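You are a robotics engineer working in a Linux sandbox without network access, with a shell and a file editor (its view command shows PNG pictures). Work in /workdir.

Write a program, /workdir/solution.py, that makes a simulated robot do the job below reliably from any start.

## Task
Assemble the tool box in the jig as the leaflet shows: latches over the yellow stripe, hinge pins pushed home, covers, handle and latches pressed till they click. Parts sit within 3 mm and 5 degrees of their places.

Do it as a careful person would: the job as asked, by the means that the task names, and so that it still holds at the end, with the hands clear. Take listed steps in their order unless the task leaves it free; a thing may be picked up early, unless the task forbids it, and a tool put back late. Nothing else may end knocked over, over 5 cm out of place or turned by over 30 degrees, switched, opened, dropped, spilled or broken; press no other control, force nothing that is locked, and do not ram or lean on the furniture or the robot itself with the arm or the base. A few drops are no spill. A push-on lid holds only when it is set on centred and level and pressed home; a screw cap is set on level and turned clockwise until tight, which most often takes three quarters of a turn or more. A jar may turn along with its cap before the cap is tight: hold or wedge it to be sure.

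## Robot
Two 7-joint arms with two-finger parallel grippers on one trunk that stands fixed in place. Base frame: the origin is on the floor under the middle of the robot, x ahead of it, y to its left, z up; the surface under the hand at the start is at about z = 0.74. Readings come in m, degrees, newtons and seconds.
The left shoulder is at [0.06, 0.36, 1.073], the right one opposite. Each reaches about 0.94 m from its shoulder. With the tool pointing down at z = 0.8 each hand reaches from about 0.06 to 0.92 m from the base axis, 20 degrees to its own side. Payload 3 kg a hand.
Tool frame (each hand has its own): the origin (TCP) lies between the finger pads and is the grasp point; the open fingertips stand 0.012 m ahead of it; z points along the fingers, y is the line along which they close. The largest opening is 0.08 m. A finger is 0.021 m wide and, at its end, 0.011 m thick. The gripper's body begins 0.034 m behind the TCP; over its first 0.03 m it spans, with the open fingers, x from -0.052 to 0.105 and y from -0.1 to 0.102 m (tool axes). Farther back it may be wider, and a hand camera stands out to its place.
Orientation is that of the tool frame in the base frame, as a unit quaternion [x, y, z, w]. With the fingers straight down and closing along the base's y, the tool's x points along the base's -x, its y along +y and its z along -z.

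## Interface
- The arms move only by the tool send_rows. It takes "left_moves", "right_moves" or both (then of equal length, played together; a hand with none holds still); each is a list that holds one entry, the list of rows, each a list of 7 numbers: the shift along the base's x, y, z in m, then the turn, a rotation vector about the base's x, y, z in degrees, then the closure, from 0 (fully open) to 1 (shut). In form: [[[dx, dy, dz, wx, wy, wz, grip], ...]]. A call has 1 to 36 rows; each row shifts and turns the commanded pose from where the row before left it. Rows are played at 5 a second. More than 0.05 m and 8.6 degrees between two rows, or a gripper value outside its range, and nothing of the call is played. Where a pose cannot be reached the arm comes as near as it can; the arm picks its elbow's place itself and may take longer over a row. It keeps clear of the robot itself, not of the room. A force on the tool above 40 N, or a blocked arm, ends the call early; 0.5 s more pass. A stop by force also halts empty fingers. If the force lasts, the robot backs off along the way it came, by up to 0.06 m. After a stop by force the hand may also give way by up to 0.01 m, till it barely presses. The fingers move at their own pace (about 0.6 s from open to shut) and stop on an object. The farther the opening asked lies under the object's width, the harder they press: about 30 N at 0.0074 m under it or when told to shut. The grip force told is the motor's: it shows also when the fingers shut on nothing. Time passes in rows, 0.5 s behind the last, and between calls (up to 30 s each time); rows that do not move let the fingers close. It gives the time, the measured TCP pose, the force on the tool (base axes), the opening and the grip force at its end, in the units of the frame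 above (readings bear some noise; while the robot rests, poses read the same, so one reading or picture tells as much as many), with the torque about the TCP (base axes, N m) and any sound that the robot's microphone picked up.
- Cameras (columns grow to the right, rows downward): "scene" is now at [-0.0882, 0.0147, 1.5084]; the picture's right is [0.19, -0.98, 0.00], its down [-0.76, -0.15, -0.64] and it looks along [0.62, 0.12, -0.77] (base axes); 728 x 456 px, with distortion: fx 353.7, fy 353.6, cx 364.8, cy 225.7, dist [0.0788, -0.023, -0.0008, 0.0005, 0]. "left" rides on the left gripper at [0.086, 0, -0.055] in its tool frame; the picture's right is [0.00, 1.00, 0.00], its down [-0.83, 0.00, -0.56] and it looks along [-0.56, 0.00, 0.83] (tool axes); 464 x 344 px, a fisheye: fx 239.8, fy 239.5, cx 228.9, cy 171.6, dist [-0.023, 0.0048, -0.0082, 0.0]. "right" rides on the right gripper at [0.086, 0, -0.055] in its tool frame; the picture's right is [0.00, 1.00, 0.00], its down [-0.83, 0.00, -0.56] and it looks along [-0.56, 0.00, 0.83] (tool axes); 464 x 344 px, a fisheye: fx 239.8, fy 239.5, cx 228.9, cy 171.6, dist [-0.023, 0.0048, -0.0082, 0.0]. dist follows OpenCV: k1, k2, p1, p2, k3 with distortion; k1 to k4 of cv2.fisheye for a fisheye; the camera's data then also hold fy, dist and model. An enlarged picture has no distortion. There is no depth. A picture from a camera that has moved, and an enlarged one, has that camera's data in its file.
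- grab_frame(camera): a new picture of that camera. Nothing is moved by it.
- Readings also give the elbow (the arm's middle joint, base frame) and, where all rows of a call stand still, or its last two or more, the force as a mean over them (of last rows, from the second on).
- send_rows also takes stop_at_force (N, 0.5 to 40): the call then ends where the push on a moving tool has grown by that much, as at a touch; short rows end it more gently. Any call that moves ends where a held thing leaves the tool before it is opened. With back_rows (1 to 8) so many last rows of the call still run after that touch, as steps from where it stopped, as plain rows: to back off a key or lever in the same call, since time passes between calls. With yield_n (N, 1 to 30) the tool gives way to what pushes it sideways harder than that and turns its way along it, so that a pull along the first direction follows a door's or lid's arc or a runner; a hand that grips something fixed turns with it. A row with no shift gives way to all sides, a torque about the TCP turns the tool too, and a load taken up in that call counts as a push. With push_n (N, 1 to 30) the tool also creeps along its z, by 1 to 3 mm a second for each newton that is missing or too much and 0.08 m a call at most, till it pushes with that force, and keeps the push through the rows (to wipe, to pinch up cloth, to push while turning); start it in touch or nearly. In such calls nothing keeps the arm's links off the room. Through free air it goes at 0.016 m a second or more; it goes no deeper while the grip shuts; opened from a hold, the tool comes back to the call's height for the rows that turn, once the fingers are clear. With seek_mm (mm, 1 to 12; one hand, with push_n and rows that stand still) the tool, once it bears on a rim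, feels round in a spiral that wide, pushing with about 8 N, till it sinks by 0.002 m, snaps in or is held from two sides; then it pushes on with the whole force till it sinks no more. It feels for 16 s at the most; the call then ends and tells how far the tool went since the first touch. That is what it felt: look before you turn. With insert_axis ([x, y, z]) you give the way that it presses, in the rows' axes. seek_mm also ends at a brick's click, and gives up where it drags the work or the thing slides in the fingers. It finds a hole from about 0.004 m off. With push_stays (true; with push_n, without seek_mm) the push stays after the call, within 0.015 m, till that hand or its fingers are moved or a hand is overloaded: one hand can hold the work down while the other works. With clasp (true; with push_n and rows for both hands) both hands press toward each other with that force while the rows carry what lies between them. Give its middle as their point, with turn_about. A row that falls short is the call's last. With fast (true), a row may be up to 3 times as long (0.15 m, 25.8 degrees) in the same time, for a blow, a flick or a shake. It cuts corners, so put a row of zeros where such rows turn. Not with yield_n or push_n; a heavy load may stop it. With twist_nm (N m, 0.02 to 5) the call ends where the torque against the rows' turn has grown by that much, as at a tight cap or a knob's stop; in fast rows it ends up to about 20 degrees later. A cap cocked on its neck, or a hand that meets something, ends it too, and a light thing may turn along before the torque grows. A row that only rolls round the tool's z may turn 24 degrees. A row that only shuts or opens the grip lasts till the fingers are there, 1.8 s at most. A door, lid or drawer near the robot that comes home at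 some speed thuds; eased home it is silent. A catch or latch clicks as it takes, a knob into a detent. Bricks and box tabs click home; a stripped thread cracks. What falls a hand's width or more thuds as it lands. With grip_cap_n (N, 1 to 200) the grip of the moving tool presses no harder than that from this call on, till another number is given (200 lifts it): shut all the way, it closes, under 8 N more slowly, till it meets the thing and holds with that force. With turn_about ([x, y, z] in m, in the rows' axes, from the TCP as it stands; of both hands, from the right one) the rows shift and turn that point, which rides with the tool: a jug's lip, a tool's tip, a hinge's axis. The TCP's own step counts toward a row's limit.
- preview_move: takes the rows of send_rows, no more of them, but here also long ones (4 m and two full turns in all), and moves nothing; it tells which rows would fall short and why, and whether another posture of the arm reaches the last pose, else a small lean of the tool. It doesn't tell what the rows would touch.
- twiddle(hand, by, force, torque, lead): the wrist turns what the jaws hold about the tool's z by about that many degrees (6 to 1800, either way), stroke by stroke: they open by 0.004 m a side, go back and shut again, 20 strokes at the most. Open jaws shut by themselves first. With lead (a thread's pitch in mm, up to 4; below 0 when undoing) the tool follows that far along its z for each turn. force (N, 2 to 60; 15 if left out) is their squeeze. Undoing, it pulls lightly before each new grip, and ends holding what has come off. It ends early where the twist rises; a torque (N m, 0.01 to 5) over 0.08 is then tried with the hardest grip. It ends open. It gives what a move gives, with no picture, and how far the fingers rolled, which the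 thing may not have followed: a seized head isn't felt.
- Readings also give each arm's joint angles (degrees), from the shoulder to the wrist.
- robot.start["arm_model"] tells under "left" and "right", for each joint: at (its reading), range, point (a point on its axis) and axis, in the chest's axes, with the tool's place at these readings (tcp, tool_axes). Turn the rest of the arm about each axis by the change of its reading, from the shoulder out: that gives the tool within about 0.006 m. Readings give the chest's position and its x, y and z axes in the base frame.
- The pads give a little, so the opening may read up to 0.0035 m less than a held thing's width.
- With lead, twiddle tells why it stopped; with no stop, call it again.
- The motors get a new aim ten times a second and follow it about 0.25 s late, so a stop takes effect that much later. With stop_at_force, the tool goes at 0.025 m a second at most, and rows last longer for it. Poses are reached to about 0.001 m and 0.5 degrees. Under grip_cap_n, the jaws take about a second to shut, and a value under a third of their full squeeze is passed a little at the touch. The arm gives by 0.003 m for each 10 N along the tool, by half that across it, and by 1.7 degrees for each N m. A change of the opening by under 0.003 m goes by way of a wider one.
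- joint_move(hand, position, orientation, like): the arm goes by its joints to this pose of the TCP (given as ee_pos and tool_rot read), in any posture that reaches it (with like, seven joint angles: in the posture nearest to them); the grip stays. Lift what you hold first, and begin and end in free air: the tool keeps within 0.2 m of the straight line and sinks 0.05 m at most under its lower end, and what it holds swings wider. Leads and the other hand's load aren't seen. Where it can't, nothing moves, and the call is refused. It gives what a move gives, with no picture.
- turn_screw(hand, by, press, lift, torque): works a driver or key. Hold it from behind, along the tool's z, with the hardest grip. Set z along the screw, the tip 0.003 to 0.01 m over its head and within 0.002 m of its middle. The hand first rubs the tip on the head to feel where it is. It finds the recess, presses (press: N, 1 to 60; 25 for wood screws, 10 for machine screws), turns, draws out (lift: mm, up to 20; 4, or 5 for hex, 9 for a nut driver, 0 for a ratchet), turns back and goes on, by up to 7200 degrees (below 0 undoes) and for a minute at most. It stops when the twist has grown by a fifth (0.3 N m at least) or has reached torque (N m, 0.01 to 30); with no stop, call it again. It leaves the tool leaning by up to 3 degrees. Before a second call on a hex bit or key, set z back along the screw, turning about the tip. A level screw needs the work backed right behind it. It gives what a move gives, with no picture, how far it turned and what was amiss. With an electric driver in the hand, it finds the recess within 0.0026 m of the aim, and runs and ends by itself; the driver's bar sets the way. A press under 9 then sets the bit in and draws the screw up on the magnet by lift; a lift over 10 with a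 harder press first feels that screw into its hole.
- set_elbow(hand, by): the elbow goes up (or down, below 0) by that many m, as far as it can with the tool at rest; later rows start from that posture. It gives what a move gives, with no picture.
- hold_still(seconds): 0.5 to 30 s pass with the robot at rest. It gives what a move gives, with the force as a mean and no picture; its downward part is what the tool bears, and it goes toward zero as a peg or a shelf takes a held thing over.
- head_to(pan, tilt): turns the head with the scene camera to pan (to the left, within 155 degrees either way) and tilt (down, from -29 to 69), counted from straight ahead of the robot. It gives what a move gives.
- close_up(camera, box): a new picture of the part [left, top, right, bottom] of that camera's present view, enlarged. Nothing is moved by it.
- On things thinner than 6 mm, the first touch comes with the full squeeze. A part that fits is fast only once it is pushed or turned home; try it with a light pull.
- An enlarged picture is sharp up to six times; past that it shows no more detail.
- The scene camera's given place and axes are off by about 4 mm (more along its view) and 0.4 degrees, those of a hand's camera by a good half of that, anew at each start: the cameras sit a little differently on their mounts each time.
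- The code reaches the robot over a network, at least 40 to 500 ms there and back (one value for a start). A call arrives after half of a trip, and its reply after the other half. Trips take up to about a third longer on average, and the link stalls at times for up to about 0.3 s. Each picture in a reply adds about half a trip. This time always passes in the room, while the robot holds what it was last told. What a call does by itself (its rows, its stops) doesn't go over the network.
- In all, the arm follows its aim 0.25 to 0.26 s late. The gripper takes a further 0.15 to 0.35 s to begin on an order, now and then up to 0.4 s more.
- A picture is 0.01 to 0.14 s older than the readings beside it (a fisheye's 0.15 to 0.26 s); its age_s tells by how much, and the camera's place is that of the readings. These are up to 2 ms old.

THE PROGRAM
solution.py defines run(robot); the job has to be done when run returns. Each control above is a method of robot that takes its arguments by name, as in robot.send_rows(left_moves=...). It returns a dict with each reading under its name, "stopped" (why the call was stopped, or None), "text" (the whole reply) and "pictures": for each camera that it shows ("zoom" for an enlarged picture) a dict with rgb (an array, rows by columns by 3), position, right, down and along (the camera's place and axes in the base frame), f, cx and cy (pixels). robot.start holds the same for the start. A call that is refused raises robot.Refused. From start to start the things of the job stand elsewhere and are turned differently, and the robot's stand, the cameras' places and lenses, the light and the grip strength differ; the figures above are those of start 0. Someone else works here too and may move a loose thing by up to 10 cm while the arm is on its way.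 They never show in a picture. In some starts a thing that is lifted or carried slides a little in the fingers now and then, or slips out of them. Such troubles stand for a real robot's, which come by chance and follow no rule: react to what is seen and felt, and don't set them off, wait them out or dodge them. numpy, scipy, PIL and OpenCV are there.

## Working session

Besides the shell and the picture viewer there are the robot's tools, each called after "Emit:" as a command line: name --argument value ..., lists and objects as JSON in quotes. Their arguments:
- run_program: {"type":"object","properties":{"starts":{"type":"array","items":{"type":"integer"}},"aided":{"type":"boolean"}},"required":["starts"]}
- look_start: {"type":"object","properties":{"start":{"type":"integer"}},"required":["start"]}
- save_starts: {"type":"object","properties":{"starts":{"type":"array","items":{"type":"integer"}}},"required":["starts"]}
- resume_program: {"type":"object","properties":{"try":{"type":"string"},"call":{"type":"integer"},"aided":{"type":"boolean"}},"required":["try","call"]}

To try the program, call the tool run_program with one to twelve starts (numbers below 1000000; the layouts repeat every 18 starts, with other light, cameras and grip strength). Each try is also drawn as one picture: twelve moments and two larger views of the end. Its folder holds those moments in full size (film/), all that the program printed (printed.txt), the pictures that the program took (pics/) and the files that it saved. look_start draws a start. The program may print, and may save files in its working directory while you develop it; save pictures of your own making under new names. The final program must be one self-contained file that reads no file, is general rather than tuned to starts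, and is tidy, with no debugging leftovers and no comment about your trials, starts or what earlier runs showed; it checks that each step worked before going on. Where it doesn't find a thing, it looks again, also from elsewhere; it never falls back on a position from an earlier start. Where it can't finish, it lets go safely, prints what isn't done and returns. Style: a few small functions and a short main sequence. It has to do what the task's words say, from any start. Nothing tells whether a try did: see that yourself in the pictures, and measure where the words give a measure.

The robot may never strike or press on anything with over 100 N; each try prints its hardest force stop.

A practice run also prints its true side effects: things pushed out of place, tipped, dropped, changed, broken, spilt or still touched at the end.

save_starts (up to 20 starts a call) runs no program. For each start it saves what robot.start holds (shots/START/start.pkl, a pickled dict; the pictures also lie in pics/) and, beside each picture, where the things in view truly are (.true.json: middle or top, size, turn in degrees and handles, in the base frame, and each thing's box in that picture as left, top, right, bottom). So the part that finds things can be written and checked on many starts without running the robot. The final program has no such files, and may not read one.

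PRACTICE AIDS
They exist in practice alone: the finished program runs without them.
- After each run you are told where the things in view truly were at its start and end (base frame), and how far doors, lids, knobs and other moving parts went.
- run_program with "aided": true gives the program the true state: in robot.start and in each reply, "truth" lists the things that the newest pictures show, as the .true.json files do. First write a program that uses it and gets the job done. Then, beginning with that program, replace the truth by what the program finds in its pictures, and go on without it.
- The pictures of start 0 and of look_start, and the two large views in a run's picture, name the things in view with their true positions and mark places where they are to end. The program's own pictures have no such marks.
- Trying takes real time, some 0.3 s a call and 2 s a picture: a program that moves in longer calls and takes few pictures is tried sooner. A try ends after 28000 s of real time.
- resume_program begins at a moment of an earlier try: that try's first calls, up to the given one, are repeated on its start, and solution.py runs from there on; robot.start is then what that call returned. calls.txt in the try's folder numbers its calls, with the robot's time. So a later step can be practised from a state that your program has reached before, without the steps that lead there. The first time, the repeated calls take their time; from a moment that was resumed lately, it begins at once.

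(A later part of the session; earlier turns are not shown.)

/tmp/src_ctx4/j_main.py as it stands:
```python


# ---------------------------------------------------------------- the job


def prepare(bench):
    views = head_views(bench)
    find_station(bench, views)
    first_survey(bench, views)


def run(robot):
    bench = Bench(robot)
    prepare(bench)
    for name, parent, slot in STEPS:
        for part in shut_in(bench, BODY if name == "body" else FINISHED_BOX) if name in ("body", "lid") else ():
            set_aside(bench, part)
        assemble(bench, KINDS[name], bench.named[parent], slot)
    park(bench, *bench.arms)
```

```bash
cd /workdir && cat src/d_motion.py src/f_kinds.py
```

```text
# ---------------------------------------------------------------- arms

DOWN = turn(y=180)
# Each joint's axis and the link that follows it, from the shoulder out.
LINKS = ((Z, shift()), (Y, shift()), (Z, shift(82.5, 0, 316)), (Y, shift(-82.5, 0, 384)), (Z, shift()), (Y, shift(-88)),
         (Z, shift(z=207)))
UPPER_ARM, FOREARM, UPPER_ARM_SKEW, FOREARM_SKEW, WRIST_OFFSET, WRIST_TO_TCP = 326.6, 392.8, 14.63, 12.13, 88.0, 207.0


def tool_pose(position, spin=0.0, lean=(0.0, 0.0)):
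    """The tool points down with its camera toward the robot, is spun about z and then leant about x and y."""
    return shift(*position) @ turn(*lean) @ turn(z=spin) @ DOWN


def dot(a, b):
    return np.sum(a * b, -1, keepdims=True)


def angle_about(axis, start, end):
    return np.degrees(np.arctan2(dot(np.cross(start, end), axis), dot(start, end)))


def corner_angle(side, other, opposite):
    return np.degrees(np.arccos(np.clip((side ** 2 + other ** 2 - opposite ** 2) / (2 * side * other), -1, 1)))


def straight(start, goal, step):
    """Poses along the straight line to the goal, no more than a step and seven degrees apart."""
    move, swivel = goal[:3, 3] - start[:3, 3], six_of(goal @ inv(start))[3:]
    count = int(max(np.linalg.norm(move) / step, np.linalg.norm(swivel) / 7)) + 1
    return [shift(*start[:3, 3] + k * move) @ turn(*k * swivel) @ shift(*-start[:3, 3]) @ start
            for k in np.arange(1, count + 1) / count]


def camera_pose(picture):
    pose = shift(*1000 * np.asarray(picture["position"]))
    pose[:3, :3] = Rotation.from_matrix(np.c_[picture["right"], picture["down"], picture["along"]]).as_matrix()
    return pose


def box_round(lens, camera, points, least):
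    """The box of a camera's picture that holds these points."""
    local = place_of(inv(camera), points)
    spread = np.linalg.norm(local[:, :2], axis=1, keepdims=True) + 1e-9
    angle = np.minimum(np.arctan2(spread, local[:, 2:]), 1.2)
    fisheye = lens.get("model") == "fisheye"
    pixels = (lens["cx"], lens["cy"]) + lens["f"] * local[:, :2] / spread * (angle if fisheye else np.tan(angle))
    size = np.array(np.shape(lens["rgb"])[1::-1])
    if fisheye:
        pixels = np.clip(pixels, size * (0.16, 0), size * (0.84, 0.88))
    low, high = np.clip(pixels.min(0), 0, size), np.clip(pixels.max(0), 0, size)
    half = np.maximum((high - low) / 2 + 4, least / 2)
    middle = np.clip((low + high) / 2, np.minimum(half, size / 2), size - np.minimum(half, size / 2))
    return [int(v) for v in np.r_[np.maximum(middle - half, 0), np.minimum(middle + half, size)]]


class Trouble(Exception):
    """Something is not as it should be; the step is taken up again after a new look."""


class Arm:
    """One arm with its hand and camera.

    aim: the commanded pose; load: the part held; gripped: the grip it was taken with; hold: its pose in the tool."""

    def __init__(self, robot, name):
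        self.robot, self.name, self.reply = robot, name, robot.start
        self.shoulder = 1000 * (np.array(robot.start["chest position"]) + robot.start["arm_model"][name]["point"][0])
        self.side = np.sign(self.shoulder[1])
        self.mirror = np.array([-self.side, 1] * 4)[:7]
        self.lens = robot.start["pictures"][name]
        self.mount = inv(self.tool) @ camera_pose(self.lens)
        self.aim, self.asked, self.zoom = self.tool, self.opening, 1.0
        self.load, self.gripped, self.hold, self.clicked = None, None, None, False
        self.home = tool_pose((380, self.side * 540, 1130), self.side * 20)

    @property
    def tool(self):
        pose = shift(*1000 * np.array(self.reply[self.name + "_ee_pos"]))
        pose[:3, :3] = Rotation.from_quat(self.reply[self.name + "_tool_rot"]).as_matrix()
        return pose

    @property
    def opening(self):
        return 1000 * self.reply[self.name + "_width"]

    @property
    def force(self):
        return np.array(self.reply[self.name + "_force"])

    def forward(self, joints):
        pose = shift(*self.shoulder)
        for angle, (axis, link) in zip(joints * self.mirror, LINKS):
            pose = pose @ turn(*angle * axis) @ link
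        return pose

    def posture(self, tools):
        """The joint angles that reach these poses with the elbow right over the arm, and the wrist's place."""
        along = tools[..., :3, 2]
        pivot = tools[..., :3, 3] - WRIST_TO_TCP * along - self.shoulder
        forearm = ahead = unit(pivot * (1, 1, 0))
        for _ in range(10):
            hinge = unit(np.cross(forearm, along) + 1e-4 * np.cross(Z, ahead))
            hinge = np.where((dot(forearm, along) > 0.9) & (dot(hinge, np.cross(Z, ahead)) < 0), -hinge, hinge)
            wrist = pivot - WRIST_OFFSET * np.cross(along, hinge)
            stretch, ahead = np.sqrt(dot(wrist, wrist)), unit(wrist * (1, 1, 0))
            slope = np.degrees(np.arccos(wrist[..., 2:] / stretch))
            upper = slope - corner_angle(UPPER_ARM, stretch, FOREARM) - UPPER_ARM_SKEW
            lower = slope + corner_angle(FOREARM, stretch, UPPER_ARM) + FOREARM_SKEW
            forearm = unit(forearm / 2 + ahead * np.sin(np.radians(lower)) + Z * np.cos(np.radians(lower)))
        joints = np.concatenate([angle_about(Z, X, ahead), upper, 0 * upper, lower - upper,
                                 angle_about(forearm, np.cross(Z, ahead), hinge), angle_about(hinge, forearm, along),
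                                 angle_about(along, hinge, tools[..., :3, 1])], -1) * self.mirror
        joints[..., 6] = wrap(joints[..., 6] + 45) - 45
        return joints, wrist

    def strain(self, tools):
        """A cost that grows toward the arm's limits and is endless beyond them."""
        joints, wrist = self.posture(tools)
        stretch, reach = np.linalg.norm(wrist, axis=-1), np.linalg.norm(wrist[..., :2], axis=-1)
        twist, bend, roll = np.abs(joints[..., 4]), joints[..., 5], np.abs(joints[..., 6] + 45)
        from_trunk = np.linalg.norm((wrist + self.shoulder)[..., :2], axis=-1)
        excess = np.array([(stretch - 630) / 25, (340 - reach) / 30, (40 - bend).clip(max=28) / 12,
                           (twist - 50) / 20, (roll - 110) / 20, (300 - from_trunk) / 30])
        within = (stretch < 705) & (reach > 255) & (bend > -15) & (twist < np.clip(2.4 * bend, 20, 110)) & (roll < 150)
        return np.where(within, np.sum(excess.clip(0) ** 2, 0), np.inf)

    def arc(self, start, goal):
        """The poses that the tool passes when all joints turn evenly from the one pose to the other."""
        first, last = self.posture(np.array([start, goal]))[0]
        return [self.forward(joints) for joints in np.linspace(first, last, int(np.abs(last - first).max() / 6) + 3)]

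    def arrived(self, reply, poses):
        """Takes in the reply to a move through these poses; false if it was stopped or fell short."""
        self.reply, self.aim = reply, poses[-1]
        self.clicked |= "heard: snap" in reply["text"]
        short = reply["stopped"] or max(apart(self.aim, self.tool)) > 12 or "out of reach" in reply["text"]
        if short:
            way, nearest = unit((poses[-1] - poses[0])[:3, 3]), min(poses, key=lambda pose: sum(apart(pose, self.tool)))
            along = shift(*way * (way @ (self.tool - nearest)[:3, 3])) @ nearest
            self.aim = along if max(apart(along, self.tool)) < 2 else self.tool
        if self.load and (self.opening < 0.8 or "left the tool" in (reply["stopped"] or "")):
            part, self.load = self.load, None
            part.pose, part.lost = self.tool @ self.hold, True
            raise Trouble("the %s has slipped out of the fingers" % part.kind.name)
        return not short

    def play(self, poses, **options):
        """Sends the rows that lead through these poses."""
        poses, closure = np.array([self.aim, *poses]), float(np.clip(1 - self.asked / 80, 0, 1))
        steps = np.diff(np.round(poses[:, :3, 3], 1), axis=0) / 1000
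        rows = [[*map(float, step), *map(float, six_of(after @ inv(before))[3:]), closure]
                for step, before, after in zip(steps, poses, poses[1:])]
        return self.arrived(self.robot.send_rows(**{self.name + "_moves": [rows]}, **options), poses)

    def go(self, *goals, step=45.0, rest=0, **options):
        """Goes straight through the goals, then rests for so many rows; false if it was stopped."""
        poses = [self.aim]
        for goal in goals:
            poses += straight(poses[-1], goal, step)
        poses = poses[1:] + rest * poses[-1:]
        return all(self.play(poses[first:first + 36], **options) for first in range(0, len(poses), 36))

    def swing(self, goal):
        """Goes to the goal by the joints, which also brings the elbow back over the arm."""
        try:
            reply = self.robot.joint_move(hand=self.name, position=list(goal[:3, 3] / 1000), like=list(self.posture(goal)[0]),
                                          orientation=list(Rotation.from_matrix(goal[:3, :3]).as_quat()))
        except self.robot.Refused:
            return self.go(*self.arc(self.aim, goal)[1:-1], goal)
        return self.arrived(reply, [self.aim, goal])

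    def settle(self, goal, within=1.0):
        """Goes slowly to the goal, and takes out what friction and the load leave between it and the tool."""
        for _ in range(4):
            self.go(goal, step=5)
            error = six_of(inv(self.aim) @ self.tool)
            self.aim = self.aim @ nudge(0.35 * error)
            if np.abs(error).max() < within:
                break

    def grip(self, opening):
        self.asked = opening
        self.play([self.aim])

    def look(self, points):
        """An enlarged picture of these points, taken at rest."""
        camera = self.tool @ self.mount
        picture = self.robot.close_up(camera=self.name, box=box_round(self.lens, camera, points, 80))
        return View(picture["pictures"]["zoom"], camera, self.tool, self.opening, self.zoom)


# ---------------------------------------------------------------- the parts, their grips and their places

UPRIGHT = np.eye(4)
ONE_WAY, TWO_WAYS = (UPRIGHT,), (UPRIGHT, turn(z=180))
TILTS, STEEP_TILTS = (0, -12, 12, -24, 24, -36, 36), (0, -16, 16, -32, 32, -46, 46)


class Grip:
    """The tool's pose in the part's frame, the part's width there, and a cost for how unsure the grip is."""

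    def __init__(self, tool, width, cost):
        self.tool, self.width, self.cost = tool, width, cost


def pinches(tips, across, way, width, cost=0.0, tilts=TILTS):
    """Grips that close across one axis and reach along the way as far as one of these tips."""
    found = []
    for tip, side, tilt in product(tips, SIDES, tilts):
        tool = shift(*(np.array(tip) - way * 10.5 * np.sin(np.radians(abs(tilt)))))
        tool[:3, :3] = np.c_[np.cross(side * across, way), side * across, way]
        found.append(Grip(tool @ turn(y=tilt) @ shift(z=-12), width, cost + (tilt / 25) ** 2))
    return found


def spare_grips(*faces):
    """Grips for a part that has fallen over or lies in a corner."""
    return [grip for face in faces for grip in pinches(*face, 8, STEEP_TILTS)]


def wall_grips(z):
    """Grips on the walls of the body or the lid; those near the middle keep it level best."""
    return [grip for s in SIDES for grip in (
        pinches([(0, s * 63.5, z)], Y, -Z, 2.5) + pinches([(x, s * 63.5, z) for x in both(25)], Y, -Z, 2.5, 2)
        + pinches([(s * 128.5, y, z) for y in (-30, 0, 30)], X, -Z, 2.5, 12))]


def pin_grips(corner, width, cost, tilts):
    """Grips from above or aslant from behind, with the fingers' foremost corner at this point."""
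    return [Grip(shift(*corner) @ turn(y=-tilt) @ shift(-10.5, 0, 12) @ turn(z=spin) @ DOWN, width,
                 cost + (tilt / 25) ** 2 + spin / 180) for tilt in tilts for spin in (0, 180)]


def four_ways(model):
    return [shift(*model.middle) @ half_turn @ shift(*-model.middle) for half_turn in (*TWO_WAYS, turn(x=180), turn(y=180))]


def presses(point):
    """Ways for the shut fingers to bear down on this point."""
    return [grip for across in (X, Y) for grip in pinches([point], across, -Z, 0, tilts=TILTS[:5])]


class Kind:
    """What is known of a kind of part.

    twins: the turns that leave it as it was; rests: the ways it may be laid on the table; way: the direction in which
    it goes in; lead: how far before its place it begins to enter; short: how far before its place the fingers let go;
    pushes: the ways in which the shut fingers push it home; paint: the piece of it that has its colour."""

    def __init__(self, name, model, grips, twins, lead, rests=ONE_WAY, way=-Z, short=0.0, pushes=(), paint=None):
        self.name, self.model, self.all_grips, self.twins, self.rests = name, model, grips, twins, rests
        self.lead, self.way, self.short, self.pushes, self.paint = lead, way, short, pushes, paint or model
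        self.clicks = bool(pushes) and not short

    @cached_property
    def grips(self):
        """The grips in which nothing but the finger pads comes near the part."""
        return [grip for grip in self.all_grips
                if clearance(hand_model(round(grip.width + 6)), grip.tool, [(self.model, UPRIGHT)], 2) > 0.4]


CUP_GRIPS = pinches([(0, 0, 41)], X, -Z, 2.5, tilts=TILTS + (-46, 46)) + spare_grips(
    ([(18, 0, 22)], Y, -X, 57), ([(0, 0, 20)], Y, Z, 57), ([(0, 10, 20)], X, -Y, 72.5))
COVER_GRIPS = pinches([(0, 0, 9.5)], X, -Z, 11.6) + spare_grips(
    ([(0, 0, 9), (0, 40, 9)], X, Z, 59), ([(0, 45, 1.5)], X, -Z, 59), ([(0, 50, 3.9)], Z, -Y, 7.8), ([(17, 42, 3.9)], Z, -X, 7.8))
HOLDER_GRIPS = pinches([(0, 0, 5)], X, -Z, 22) + spare_grips(
    ([(0, 34, 3)], X, -Z, 22), ([(0, 0, 7), (0, 34, 7), (0, -34, 7)], Z, -X, 14), ([(0, 30, 7)], X, -Y, 22))
DIVIDER_GRIPS = pinches([(0, 0, 39)], X, -Z, 3) + spare_grips(
    ([(0, y, 41) for y in both(25)], X, -Z, 3), ([(0, 45, 28)], X, -Y, 3),
    ([(x, y, 28) for x in (-0.7, -7) for y in (0, 38)], Z, -X, 56))
PIN_GRIPS = pin_grips((-1.5, 0, -6), 11, 0, (12, 24, 36)) + pin_grips((-2.5, 0, -4), 11, 6, (0,)) + pin_grips((0, 0, -4), 11, 8, (-15, -30))
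HANDLE_GRIPS = pinches([(0, 0, 32)], Y, -Z, 21.2) + pinches([(0, 0, 38)], Y, -Z, 21.2, 2) + spare_grips(
    ([(45, -6, 15), (-45, -6, 15)], X, -Y, 20), ([(45, 0, 18)], Y, Z, 22), ([(36, 0, 20)], Y, -X, 22))
LATCH_GRIPS = pinches([(0, 1.85, -11)], Y, -Z, 3.7) + pinches([(0, 1.2, -29)], X, -Y, 40) + spare_grips(
    ([(0, 1.2, -46)], X, -Y, 40), ([(0, 9, -35)], X, Y, 40), ([(0, 1.85, -47)], Y, Z, 3.7), ([(0, 5, -23.3)], Z, -Y, 12.7),
    *(([(s * 5, 1.85, -47)], Y, -s * X, 3.7) for s in SIDES))

KINDS = {kind.name: kind for kind in (
    Kind("body", BODY, wall_grips(48), ONE_WAY, 22),
    Kind("lid", LID, wall_grips(13) + pinches([(s * 72.3, t * 30, 13) for s, t in CORNERS], X, -Z, 2.6, 5), ONE_WAY, 24),
    *(Kind(colour + " cup", CUPS[colour], CUP_GRIPS, TWO_WAYS, 68) for colour in CUPS),
    Kind("cover", COVER, COVER_GRIPS, TWO_WAYS, 10, pushes=presses((0, 0, 21))),
    Kind("holder", HOLDER, HOLDER_GRIPS, four_ways(HOLDER), 28, short=7, pushes=presses((0, 0, 14))),
    Kind("divider", DIVIDER, DIVIDER_GRIPS, four_ways(DIVIDER), 68, rests=()),
    Kind("pin", PIN, PIN_GRIPS, [turn(x=roll) for roll in range(0, 360, 10)], 43, rests=(turn(y=4.8),), way=X, short=6,
         pushes=pin_grips((-12, 0, -1), 0, 0, (0, 12, 24, 36)), paint=PIN_HEAD),
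    Kind("handle", HANDLE, HANDLE_GRIPS, TWO_WAYS, 16, pushes=presses((0, 0, 49))),
    Kind("latch", LATCH, LATCH_GRIPS, ONE_WAY, 45, rests=(turn(x=90),), pushes=presses((0, 1.85, 0))))}

LID_SEAT = shift(z=64.3)
# The leaflet's steps: the kind of part, what it goes into, and its pose there.
STEPS = [("body", "jig", UPRIGHT),
         *(("divider", "body", shift(s * 43, 0, 4)) for s in SIDES),
         *((("yellow" if s < 0 else "red") + " cup", "body", shift(s * 87, -t * 31, 4)) for s, t in CORNERS),
         ("lid", "body", LID_SEAT),
         *(("pin", "body", shift(s * 125, 74.2, 80.8) @ turn(z=90 + s * 90)) for s in SIDES),
         *(("holder", "lid", shift(s * 100.8, 0, 9.3)) for s in SIDES),
         *(("cover", "lid", shift(s * 100.6, 0, 27)) for s in SIDES),
         ("handle", "lid", shift(z=10.3)),
         *(("latch", "lid", shift(s * 75.25, -79.7, 46.7)) for s in SIDES)]
```

```bash
cd /workdir && cat src/e_find.py src/j_main.py
```

```text
# ---------------------------------------------------------------- finding things


def silhouette(view, placed, corner=(0, 0), size=None):
    """The pixels that these models, each at its pose, cover in a window of the view."""
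    mask = np.zeros((view.size if size is None else size)[::-1], np.uint8)
    for model, pose in placed:
        for solid in model.solids:
            pixels = np.clip(view.pixels(place_of(pose, solid.corners)) - corner, -4000, 4000)
            cv2.fillConvexPoly(mask, cv2.convexHull(np.rint(4 * pixels).astype(np.int32)), 1, shift=2)
    return mask


def grown(mask, by):
    return cv2.dilate(mask, cv2.getStructuringElement(cv2.MORPH_ELLIPSE, (2 * by + 1, 2 * by + 1)))


def upright_frame(model, pose):
    """A frame along the base's axes in the middle of the model."""
    return shift(*place_of(pose, model.middle))


class Evidence:
    """Where a view shows a model's colour that no known thing explains."""

    def __init__(self, view, model, known):
        self.view, self.model = view, model
        like = view.likeness(model.colour)
        own = grown(silhouette(view, [(m, p) for m, p in known if model.colour in (m.colour, "grey")]), 2)
        hidden = silhouette(view, [(m, p) for m, p in known + hand_in(view) if m not in (PLATE, STRIPE)])
        self.free = like * (1 - own)
        self.inside = np.where(hidden | own, self.free, 2 * like - 1)

    def density(self, distance):
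        """How much of the colour lies together round each pixel, and within how many pixels."""
        radius = max(2, int(0.6 * np.median(self.model.half) * self.view.f / distance))
        return cv2.blur(cv2.blur(self.free, (radius + 1,) * 2), (radius + 1,) * 2), radius

    def spots(self, count, height, allowed):
        """Points at that height where most of the colour lies together."""
        dense, radius = self.density(np.linalg.norm(self.view.ground(self.view.size / 2, height) - self.view.pose[:3, 3]))
        spots = []
        while len(spots) < count and dense.max() > 0.1:
            at = cv2.minMaxLoc(dense)[3]
            cv2.circle(dense, at, 3 * radius, 0, -1)
            spots += [spot for spot in [self.view.ground(at, height)] if allowed(spot)]
        return spots

    def slide(self, pose, reach):
        """Slides the silhouette over the picture by up to reach; gives the best score and the pose for it."""
        view = self.view
        pixels, middle = view.pixels(place_of(pose, self.model.corners)), place_of(pose, self.model.middle)
        reach = int(reach * view.f / np.linalg.norm(middle - view.pose[:3, 3]))
        corner = np.floor(pixels.min(0)).astype(int) - 5
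        size = np.minimum(np.ceil(pixels.max(0)).astype(int) + 6 - corner, view.size)
        mask = silhouette(view, [(self.model, pose)], corner, size)
        move = np.float32([[1, 0, reach - corner[0]], [0, 1, reach - corner[1]]])
        scores = sum(cv2.matchTemplate(cv2.warpAffine(image, move, size + 2 * reach), np.float32(shape), cv2.TM_CCORR)
                     for image, shape in ((self.inside, mask), (-self.free, grown(mask, 4) - grown(mask, 1))))
        _, best, _, at = cv2.minMaxLoc(scores)
        there = view.ground(view.pixels(middle) + at - reach, middle[2])
        return best / max(mask.sum(), 1), shift(*there - middle) @ pose

    def guesses(self, rests, count, allowed):
        """Scores and poses, the best first, for the model resting in one of these ways."""
        found = []
        for spot in self.spots(count, place_of(rests[0], self.model.middle)[2], allowed):
            for rest in rests:
                middle = place_of(rest, self.model.middle)
                there = self.view.ground(self.view.pixels(spot), middle[2])
                found.append(self.slide(shift(*there - middle) @ rest, 0.6 * self.model.radius))
        return sorted((g for g in found if allowed(place_of(g[1], self.model.middle))), key=lambda g: -g[0])


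def resting(model, rotations, span=360, height=TABLE_Z):
    """The model on the table in each of these ways, at every tenth degree of that span."""
    poses = [shift(z=height - place_of(rotation, model.corners)[:, 2].min()) @ rotation for rotation in rotations]
    return [turn(z=yaw) @ pose for pose in poses for yaw in range(0, span, 10)]


def find_jig(view):
    """The jig's rough pose: a long, narrow yellow patch with the red blocks beside it."""
    blocks, found = Evidence(view, JIG, []), [(0.0, None)]
    for contour in cv2.findContours(np.uint8(view.likeness("yellow") > 0.4), cv2.RETR_LIST, cv2.CHAIN_APPROX_NONE)[0]:
        points = np.float32([view.ground(pixel, TABLE_Z + 12)[:2] for pixel in contour[:, 0]])
        middle, (length, width), angle = cv2.minAreaRect(points)
        if 50 < max(length, width) < 230 and min(length, width) < 30:
            for yaw, off in product((0, 180), (-4, 0, 4)):
                pose = shift(*middle, TABLE_Z + 12) @ turn(z=angle + 90 * (width > length) + yaw + off)
                found.append(blocks.slide(pose @ shift(y=-STRIPE.middle[1]), 80))
    return max(found, key=lambda guess: guess[0])[1]


def sharpest(views, model, pose):
    """The view that shows the model there largest, of those that show it whole."""
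    def worth(view):
        pixels = view.pixels(place_of(pose, model.points))
        return np.mean(((pixels > 0) & (pixels < view.size)).all(1)) ** 4 * view.f
    return max(views, key=worth)


def refit(model, pose, views, known, spread=3.0):
    """Fits a model that rests near this pose. Its size in the picture may be off; its height is kept."""
    view = sharpest(views, model, pose)
    found = fit(model, pose, [view], (spread, spread, 3, 0.2, 0.2, 4), known, upright_frame(model, pose))
    middle = place_of(found.pose, model.middle)
    level = view.ground(view.pixels(middle), place_of(pose, model.middle)[2])
    return found._replace(pose=shift(*level - middle) @ found.pose)


def find(model, rests, views, known, allowed, least=0.6):
    """The best pose for the model in the first view, checked by its edges; None if it isn't there."""
    guesses, tried, best = Evidence(views[0], model, known).guesses(rests, 8, allowed), [], (least, None)
    for score, pose in guesses:
        gaps = [apart(pose, other, model.middle) for other in tried]
        if len(tried) < 6 and score > max(0, guesses[0][0] - 0.3) and all(far > 20 or angle > 35 for far, angle in gaps):
            tried.append(pose)
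            found = refit(model, pose, views, known, max(3.0, model.radius / 25))
            best = max(best, (found.outline + found.inner + 0.3 * score, found.pose), key=lambda pair: pair[0])
    return best[1]


def gatherings(model, views, known, around, reach):
    """Points in space near this one where two or more views show the model's colour, the likeliest first."""
    steps = np.arange(-reach, reach, 5)
    grid = np.array(list(product(around[0] + steps, around[1] + steps, TABLE_Z + np.arange(3, 140, 6))))
    levels = []
    for view in views:
        dense, _ = Evidence(view, model, known).density(np.linalg.norm(around - view.pose[:3, 3]))
        columns, rows = np.int32(np.clip(view.pixels(grid) + 1.5, 0, view.size + 1)).T
        levels.append(np.pad(dense, 1)[rows, columns])
    levels = np.sort(levels, 0)
    level, found = levels[-2] + 0.5 * levels[0], []
    while len(found) < 2 and level.max() > 0.25:
        near = np.linalg.norm(grid - grid[np.argmax(level)], axis=1) < model.radius + 25
        found.append(grid[near & (level > 0.75 * level.max())].mean(0))
        level[near] = 0
    return found


def attitudes(twins, fine):
    """Turns that lay a part on each of its six sides; if fine, also those between. Twins count once."""
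    ups = []
    for up in unit(np.array([v for v in product(range(-2, 3), repeat=3) if max(map(abs, v)) == 2])):
        if (fine or np.abs(up).max() > 0.99) and all(up @ twin[:3, :3] @ other < 0.98 for twin in twins for other in ups):
            ups.append(up)
    tilts = [turn(*Rotation.align_vectors([Z, unit(Y + X)], [up, unit(Y + X)], [1, 1e-6])[0].as_rotvec(degrees=True)) for up in ups]
    return [turn(z=yaw) @ tilt for tilt in tilts for yaw in range(0, 360, 20)]


def overlay(evidence, pose, reach):
    """Slides the silhouette in every view; gives the mean score, and the pose on which the views agree best."""
    model, normal, pull, scores = evidence[0].model, 1e-3 * np.eye(3), np.zeros(3), []
    middle, moves = place_of(pose, model.middle), []
    for each in evidence:
        score, slid = each.slide(pose, reach)
        sight = unit(place_of(slid, model.middle) - each.view.pose[:3, 3])
        across = np.eye(3) - np.outer(sight, sight)
        scores.append(score)
        moves.append((across, (slid - pose)[:3, 3]))
        normal, pull = normal + max(score, 0.05) * across, pull + max(score, 0.05) * across @ moves[-1][1]
    move = np.linalg.solve(normal, pull)
    discord = np.mean([np.linalg.norm(across @ (own - move)) for across, own in moves]) / model.radius
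    return np.mean(scores) - discord, shift(*move) @ pose


def distinct(kind, scored, count):
    """The best few poses, of which no two are much alike."""
    kept = []
    for _, pose in sorted(scored, key=lambda pair: -pair[0]):
        turns = np.array([pose @ twin for twin in kind.twins])[:, :3, :3]
        if len(kept) < count and all(np.sum(turns * other[:3, :3], (1, 2)).max() < 2.9 for other in kept):
            kept.append(pose)
    return kept


def likely_poses(kind, views, known, point, fine):
    """Poses round this point in which the part's silhouette covers its colour in all views."""
    evidence, paint, rng = [Evidence(view.shrunk(4), kind.paint, known) for view in views], kind.paint, np.random.default_rng(0)
    scored = [overlay(evidence, shift(*point) @ attitude @ shift(*-paint.middle), 0.6 * paint.radius + 5)
              for attitude in attitudes(kind.twins, fine)]
    poses = distinct(kind, scored, 20 if fine or paint is not kind.model else 10)
    for spread in (9, 4) * fine:
        poses = [max((overlay(evidence, pose @ shift(*paint.middle) @ turn(*rng.normal(size=3) * spread * (k > 0))
                              @ shift(*-paint.middle), 0.25 * paint.radius) for k in range(20)), key=lambda pair: pair[0])[1]
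                 for pose in poses]
    return poses


def levelled(model, pose):
    """The pose laid exactly flat on the table if it nearly is."""
    middle, up = place_of(pose, model.middle), np.round(pose[2, :3])
    flat = shift(*middle) @ turn(*np.degrees(np.cross(pose[:3, :3] @ up, Z))) @ shift(*-middle) @ pose
    flat = shift(z=TABLE_Z - place_of(flat, model.corners)[:, 2].min()) @ flat
    return flat if np.abs(place_of(flat, model.corners) - place_of(pose, model.corners)).max() < 1.8 else pose


def judged(model, pose, views, known, spreads):
    """Fits the model freely near this pose; the score falls if it would float or reach into something."""
    for far, angle in spreads:
        found = fit(model, pose, views, (far,) * 3 + (angle,) * 3, known)
        pose = found.pose
    gap = min(clearance(model, pose, known), place_of(pose, model.corners)[:, 2].min() - TABLE_Z)
    return found.outline + 0.6 * found.inner - 0.05 * max(0, abs(gap) - 2), levelled(model, pose)


def examine(kind, views, known, point, expected):
    """The pose of a part that lies anyhow near this point, perhaps at one of the expected poses; None if it isn't there."""
    model = kind.model
    scored = [(0.0, None)] + [judged(model, pose, views, known, [(2.5, 3)]) for pose in expected
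                              if np.linalg.norm(place_of(pose, model.middle) - point) < model.radius + 20]
    for fine in (False, True):
        if max(score for score, _ in scored) < 1.05:
            scored += [judged(model, pose, views, known, [(3, 7), (1.5, 3)]) for pose in likely_poses(kind, views, known, point, fine)]
    score, pose = max(scored, key=lambda pair: pair[0])
    return pose if score > 0.55 else None


# ---------------------------------------------------------------- the job

TRIES = 6


def prepare(bench):
    """Finds the jig and all parts; those that lie on or against a stand are looked at from close by."""
    views = head_views(bench)
    for pan, tilt in ((0, 45), (25, 45), (-25, 45)):
        if find_jig(views[0]) is None:
            bench.robot.head_to(pan=pan, tilt=tilt)
            bench.head = bench.robot.grab_frame(camera="scene")["pictures"]["scene"]
            views = head_views(bench)
    find_station(bench, views)
    first_survey(bench, views)
    stands = [(thing.model, thing.pose) for thing in bench.things if thing.kind is None]
    for part in bench.loose():
        part.lost = part.model is LATCH and clearance(LATCH, part.pose, stands, 30) < 25
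        if part.lost:
            search(bench, part, views)
    new_survey(bench, views)


def empty_hands(bench):
    """Draws the empty hands away, and lays down what the others hold."""
    for arm in sorted(bench.arms, key=lambda arm: arm.load is not None):
        if arm.load:
            hold = plan_release(bench, arm)
            if hold is None:
                raise Trouble("there is no room for the %s" % arm.load.kind.name)
            set_down(bench, hold)
        arm.go(shift(*20 * upward(arm.tool)) @ arm.aim, step=8)
        park(bench, arm)


def persist(bench, step):
    """Does a step; after any trouble it frees the hands, finds the parts anew and tries again."""
    for attempt in range(TRIES):
        try:
            if attempt:
                empty_hands(bench)
                if bench.handled:
                    bench.handled.lost, bench.handled = True, None
                new_survey(bench, head_views(bench))
            return assemble(bench, *step)
        except Trouble:
            if attempt == TRIES - 1:
                raise


def run(robot):
    bench, steps = Bench(robot), list(STEPS)
    try:
        prepare(bench)
        while steps:
            persist(bench, steps[0])
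            steps.pop(0)
    except Trouble as trouble:
        print("Stopped because %s. Not done: %s." % (trouble, ", ".join(step[0] for step in steps)))
    with suppress(Trouble):
        empty_hands(bench)
```

```bash
cd /workdir && cat src/g_bench.py
```

```text
# ---------------------------------------------------------------- the bench: what lies where, and moving over it


class Thing:
    """A part (with its kind) or a fixture (without). A part is loose until it sits in the box, lost until it is seen."""

    def __init__(self, model, pose, kind=None):
        self.model, self.pose, self.kind, self.loose, self.lost = model, pose, kind, kind is not None, False

    @property
    def corners(self):
        return place_of(self.pose, self.model.corners)

    @property
    def middle(self):
        return place_of(self.pose, self.model.middle)


class Bench:
    def __init__(self, robot):
        self.robot, self.things, self.named = robot, [], {}
        self.arms = [Arm(robot, "left"), Arm(robot, "right")]
        self.head, self.head_fix = robot.start["pictures"]["scene"], np.eye(4)
        self.extent = self.handled = self.place = None

    def add(self, model, pose, kind=None):
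        self.things.append(Thing(model, pose, kind))
        return self.things[-1]

    def around(self, *left_out):
        """Models and poses of all things but these, the lost ones and those in the hands."""
        left_out += tuple(arm.load for arm in self.arms)
        return [(thing.model, thing.pose) for thing in self.things if thing not in left_out and not thing.lost]

    def other(self, arm):
        return self.arms[1 - self.arms.index(arm)]

    def of_kind(self, kind):
        return [thing for thing in self.things if thing.kind is kind]

    def loose(self):
        return [thing for thing in self.things if thing.loose and not thing.lost]

    def floor(self):
        """The height above which a hand and its load pass over all parts."""
        return max([TABLE_Z + 105] + [thing.corners[:, 2].max() + 20 for thing in self.things if thing.kind and not thing.lost
                                      and thing not in [arm.load for arm in self.arms]])

    def square(self, pose=UPRIGHT):
        """A pose on the table at that place, square to the jig."""
        return shift(*pose[:2, 3], TABLE_Z) @ turn(z=yaw_of(self.named["jig"].pose))

    def on_table(self, point):
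        x, y, _ = place_of(inv(self.named["jig"].pose), point)
        return abs(x) < 650 and -310 < y < 290


def cheapest(options, default=None):
    return min(options, key=lambda option: option[0], default=default)


def shapes(arm, tool):
    """The models and poses of a hand and its load, were the tool there."""
    hand = [(hand_model(round(max(arm.asked, arm.opening))), tool)]
    return hand + ([(arm.load.model, tool @ arm.hold)] if arm.load else [])


def lowest(placed):
    return min(place_of(pose, model.corners)[:, 2].min() for model, pose in placed)


def raised(arm, tool, floor):
    return shift(z=max(0, floor - lowest(shapes(arm, tool)))) @ tool


def way_to(bench, arm, goal):
    """Poses between which the arm can swing: up, across and to above the goal, over all parts and clear of the leaflet."""
    def room(tools):
        return min(min(lowest(shapes(arm, tool)) - floor + 30, *(clearance(*shape, leaflet, 25) for shape in shapes(arm, tool)))
                   for tool in tools)
    leaflet = [(model, pose) for model, pose in bench.around() if model is LEAFLET]
    floor = bench.floor()
    start, end = raised(arm, arm.aim, floor), raised(arm, goal, floor)
    arc, enough, routes = arm.arc(start, end), room([start, end]) - 3, []
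    middle = arc[len(arc) // 2]
    if np.linalg.norm((middle - (start + end) / 2)[:3, 3]) < 150 and room(arc) > enough:
        return [start, end]
    for back, up in ((0, 25), (50, 50), (100, 80), (160, 110), (220, 160)):
        via = shift(-back, 0, up) @ middle
        routes.append((min(enough, room(arm.arc(start, via) + arm.arc(via, end))), [start, via, end]))
    return max(routes, key=lambda route: route[0])[1]


def travel(bench, arm, goal):
    """Takes a hand and its load to the goal."""
    far, angle = apart(arm.aim, goal)
    start, *stops = way_to(bench, arm, goal) if far > 25 or angle > 8 else [arm.aim]
    if not ((not stops or arm.go(start)) and all(arm.swing(stop) for stop in stops) and arm.go(goal, rest=2)):
        raise Trouble("the %s hand did not get where it was going" % arm.name)


def park(bench, *arms):
    for arm in arms:
        if apart(arm.tool, arm.home)[0] > 30:
            travel(bench, arm, arm.home)


def viewpoint(bench, arm, point, spin, distance):
    """A tool pose from which the hand's camera looks at the point, and a cost for it."""
    heading, poses = np.arctan2(*(point - arm.shoulder)[1::-1]), []
    for lean in range(-10, 50, 5):
        tool = tool_pose((0, 0, 0), np.degrees(heading) + spin, lean * np.array([np.sin(heading), -np.cos(heading)]))
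        poses.append(shift(*point - place_of(tool @ arm.mount, (0, -0.2 * distance, distance))) @ tool)
    poses = np.array([raised(arm, tool, bench.floor()) for tool in poses])
    costs = arm.strain(poses) + np.abs(np.arange(len(poses)) - 2) * 0.3
    for k in np.argsort(costs):
        if clearance(hand_model(80), poses[k], bench.around(), 20) >= 20:
            eye = place_of(poses[k], arm.mount[:3, 3])
            hidden = any(model.crossed(*place_of(inv(pose), [[point + 10 * Z], [eye]]))[0] for model, pose in bench.around())
            return costs[k] + 8 * hidden, poses[k]
    return np.inf, None


def study(bench, point, radius, distance):
    """Views of what lies round a point, from up to three sides, by the hand that gets there best."""
    options = []
    for arm in bench.arms:
        poses = [viewpoint(bench, arm, point, spin, distance) for spin in range(-120, 121, 30)]
        options += [(sum(min(cost, 40) for cost, _ in poses[k:k + 5:2]), arm, poses[k:k + 5:2]) for k in range(5)]
    _, arm, poses = cheapest(options)
    park(bench, bench.other(arm))
    views, arm.asked = [], 80
    for cost, tool in poses[::1 if apart(arm.tool, poses[0][1]) < apart(arm.tool, poses[-1][1]) else -1]:
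        if cost < np.inf:
            travel(bench, arm, tool)
            views.append(arm.look(point + radius * np.vstack([np.eye(3), -np.eye(3)])))
    return views


def head_views(bench):
    """With the arms out of the way: a view of all that is within reach, and three closer ones."""
    park(bench, *bench.arms)
    views = []
    for xs, ys in (((300, 1080), both(720)), ((300, 1050), (150, 720)), ((300, 900), both(300)), ((300, 1050), (-720, -150))):
        box = box_round(bench.head, camera_pose(bench.head), list(product(xs, ys, (TABLE_Z, TABLE_Z + 60))), 100)
        picture = bench.robot.close_up(camera="scene", box=box)["pictures"]["zoom"]
        views.append(View(picture, bench.head_fix @ camera_pose(picture)))
    return views


def calibrate(bench):
    """Fits the hand cameras' mounts and the jig's pose to views of the jig from several sides."""
    jig, shots = bench.named["jig"], []
    for arm in bench.arms:
        for spin, x, distance in ((-70, 0, 270), (0, -110, 190), (0, 110, 190), (70, 0, 270)):
            cost, tool = viewpoint(bench, arm, place_of(jig.pose, (x, -20, 0)), spin - 30 * arm.side, distance)
            if cost < np.inf:
                travel(bench, arm, tool)
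                view = arm.look(jig.corners)
                found = fit(JIG, jig.pose, [view], (4, 4, 3, 0.5, 0.5, 1), bench.around(jig))
                shots.append((bench.arms.index(arm), Edges(view, JIG, found.pose, bench.around(jig) + hand_in(view), 2), found))
        park(bench, arm)
    shots = [(k, edges, found.pose, *edges.trust(2.0)) for k, edges, found in shots if found.outline > 0.3]
    spread = np.array([3, 3, 3, 0.4, 0.4, 0.4, 0.005] * 2 + [10, 10, 0.2, 0.03, 0.03, 1])

    def misfit(values):
        errors = [values / spread]
        for k, edges, pose, offsets, weights in shots:
            view, own = edges.view, values[7 * k:7 * k + 7]
            seen = view.pose @ inv(view.pose @ nudge(own[:6])) @ jig.pose @ nudge(values[14:]) @ inv(pose)
            pixels = view.centre + (view.pixels(place_of(seen, edges.points)) - view.centre) * (1 + own[6])
            errors.append((np.sum((pixels - edges.pixels) * edges.normals, 1) - offsets) * np.sqrt(weights))
        return np.concatenate(errors)

    values = least_squares(misfit, np.zeros(20), x_scale=spread, loss="soft_l1").x
    for arm, own in zip(bench.arms, values[:14].reshape(2, 7)):
        arm.mount, arm.zoom = arm.mount @ nudge(own[:6]), arm.zoom * (1 + own[6])
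    for thing in bench.things[:3]:
        thing.pose = thing.pose @ nudge(values[14:])


def find_station(bench, views):
    """Finds the jig and the leaflet, and brings all three cameras to agree on the jig."""
    pose = find_jig(views[0])
    if pose is None:
        raise Trouble("the jig is not in sight")
    pose = refit(JIG, pose, views, []).pose
    seen = fit(JIG, pose, [sharpest(views, JIG, pose)], (4, 4, 8, 0.02, 0.02, 1)).pose
    pose = shift(*pose[:2, 3], TABLE_Z + 12) @ turn(z=yaw_of(pose))
    jig, _, _ = (bench.add(model, pose) for model in (JIG, PLATE, STRIPE))
    bench.named["jig"] = jig
    behind = Evidence(views[0], LEAFLET, []).guesses([bench.square()], 4, lambda at: 0 < place_of(inv(pose), at)[1] < 500)
    for _, guess in behind[:1]:
        bench.add(LEAFLET, fit(LEAFLET, guess, views[:1], (15, 15, 1, 0.3, 0.3, 4)).pose)
    calibrate(bench)
    bench.head_fix = jig.pose @ inv(seen)
    for view in views:
        view.pose = bench.head_fix @ view.pose


def find_pin_block(bench, views):
    """The dark block from which two red heads stand out, and the pins in it."""
    guesses = Evidence(views[0], PIN_BLOCK, bench.around()).guesses([bench.square()], 8, bench.on_table)
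    fits = [refit(PIN_HEADS, pose, views, bench.around(), 4) for _, pose in guesses]
    redness = [Evidence(views[2], PIN_HEADS, bench.around()).slide(found.pose, 2)[0] + found.outline for found in fits]
    if fits and max(redness) > 0.5:
        stand = bench.add(PIN_BLOCK, bench.square(fits[np.argmax(redness)].pose))
        for s in SIDES:
            bench.add(PIN, stand.pose @ shift(s * 22, -19, 25.8) @ turn(z=90), KINDS["pin"])


def find_rail(bench, views):
    """The grey rail, which stands in a row with the other stands."""
    for row in [inv(pose) for model, pose in bench.around() if model is PIN_BLOCK]:
        pose = find(RAIL, [bench.square()], views[2:3], bench.around(), lambda at: abs(place_of(row, at)[1]) < 45, 0.3)
        if pose is not None:
            bench.add(RAIL, bench.square(pose))


def find_parts(bench, kind, views):
    """Adds the parts of this kind to the bench; those that the views don't show count as lost."""
    rests = resting(kind.model, kind.rests, 360 // min(2, len(kind.twins)))
    if kind.model is DIVIDER:
        rests += [shift(z=4) @ bench.square()]
    if kind.model is LATCH:
        rests += [shift(z=66.4) @ bench.square() @ twin for twin in TWO_WAYS]
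    for _ in range(sum(name == kind.name for name, _, _ in STEPS) - len(bench.of_kind(kind))):
        pose = find(kind.model, rests, views, bench.around(), bench.on_table)
        bench.add(kind.model, bench.square(bench.named["jig"].pose) if pose is None else pose, kind).lost = pose is None


def first_survey(bench, views):
    """Finds the parts and their stands, the large ones first."""
    for name in ("body", "lid", "yellow cup", "red cup", "cover", "holder", "divider", "handle"):
        find_parts(bench, KINDS[name], views)
    dividers = [thing.pose for thing in bench.loose() if thing.model is DIVIDER]
    if len(dividers) == 2:
        bench.add(RACK, bench.square(np.mean(dividers, 0)))
    find_pin_block(bench, views)
    find_rail(bench, views)
    find_parts(bench, KINDS["latch"], views)
    spread = place_of(inv(bench.named["jig"].pose), np.vstack([thing.corners for thing in bench.things]))[:, :2]
    bench.extent = np.array([spread.min(0), np.minimum(spread.max(0), (np.inf, 200))])


def places_to_look(bench, part, views):
    """Where the head sees the part's colour, where the part was, and then all over the table; the nearest first."""
    spots = Evidence(views[0], part.kind.paint, bench.around()).spots(3, TABLE_Z + 15, bench.on_table)
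    grid = place_of(bench.named["jig"].pose, list(product(range(-480, 481, 240), (-160, 90), [0])))
    points = [(np.linalg.norm((point - part.middle)[:2]) + extra, np.r_[point[:2], TABLE_Z + 20])
              for some, extra in ((spots, -130), ([part.middle], 0), (grid, 300)) for point in some]
    tried = []
    for _, point in sorted(points, key=lambda pair: pair[0]):
        if all(np.linalg.norm(point - other) > 100 for other in tried):
            tried.append(point)
            yield point


def refit_stands(bench, views):
    """Corrects the rail's place from closer by."""
    for stand in (thing for thing in bench.things if thing.model is RAIL):
        found = fit(RAIL, stand.pose, views, (9, 6, 0.1, 0.05, 0.05, 1), bench.around(stand))
        if found.outline > 0.45:
            stand.pose = found.pose


def search(bench, part, views):
    """Looks for a lost part with the hands' cameras."""
    kind, expected = part.kind, [part.pose] + [bench.place] * (bench.place is not None)
    for around in places_to_look(bench, part, views):
        wide = study(bench, around, 130 + part.model.radius / 2, 300)
        refit_stands(bench, wide)
        for point in gatherings(kind.paint, wide, bench.around(), around, 180) if len(wide) > 1 else ():
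            close = study(bench, point, part.model.radius + 25, 190 + part.model.radius / 2)
            pose = examine(kind, close, bench.around(), point, expected) if close else None
            if pose is not None:
                part.pose, part.lost = pose, False
                return


def new_survey(bench, views):
    """Finds the parts that are lost, and those that the head no longer sees where they were."""
    for part in bench.loose():
        part.lost = Evidence(views[0], part.kind.paint, bench.around(part)).slide(part.pose, 6)[0] < -0.3
    for part in bench.things:
        if part.lost:
            search(bench, part, views)
```

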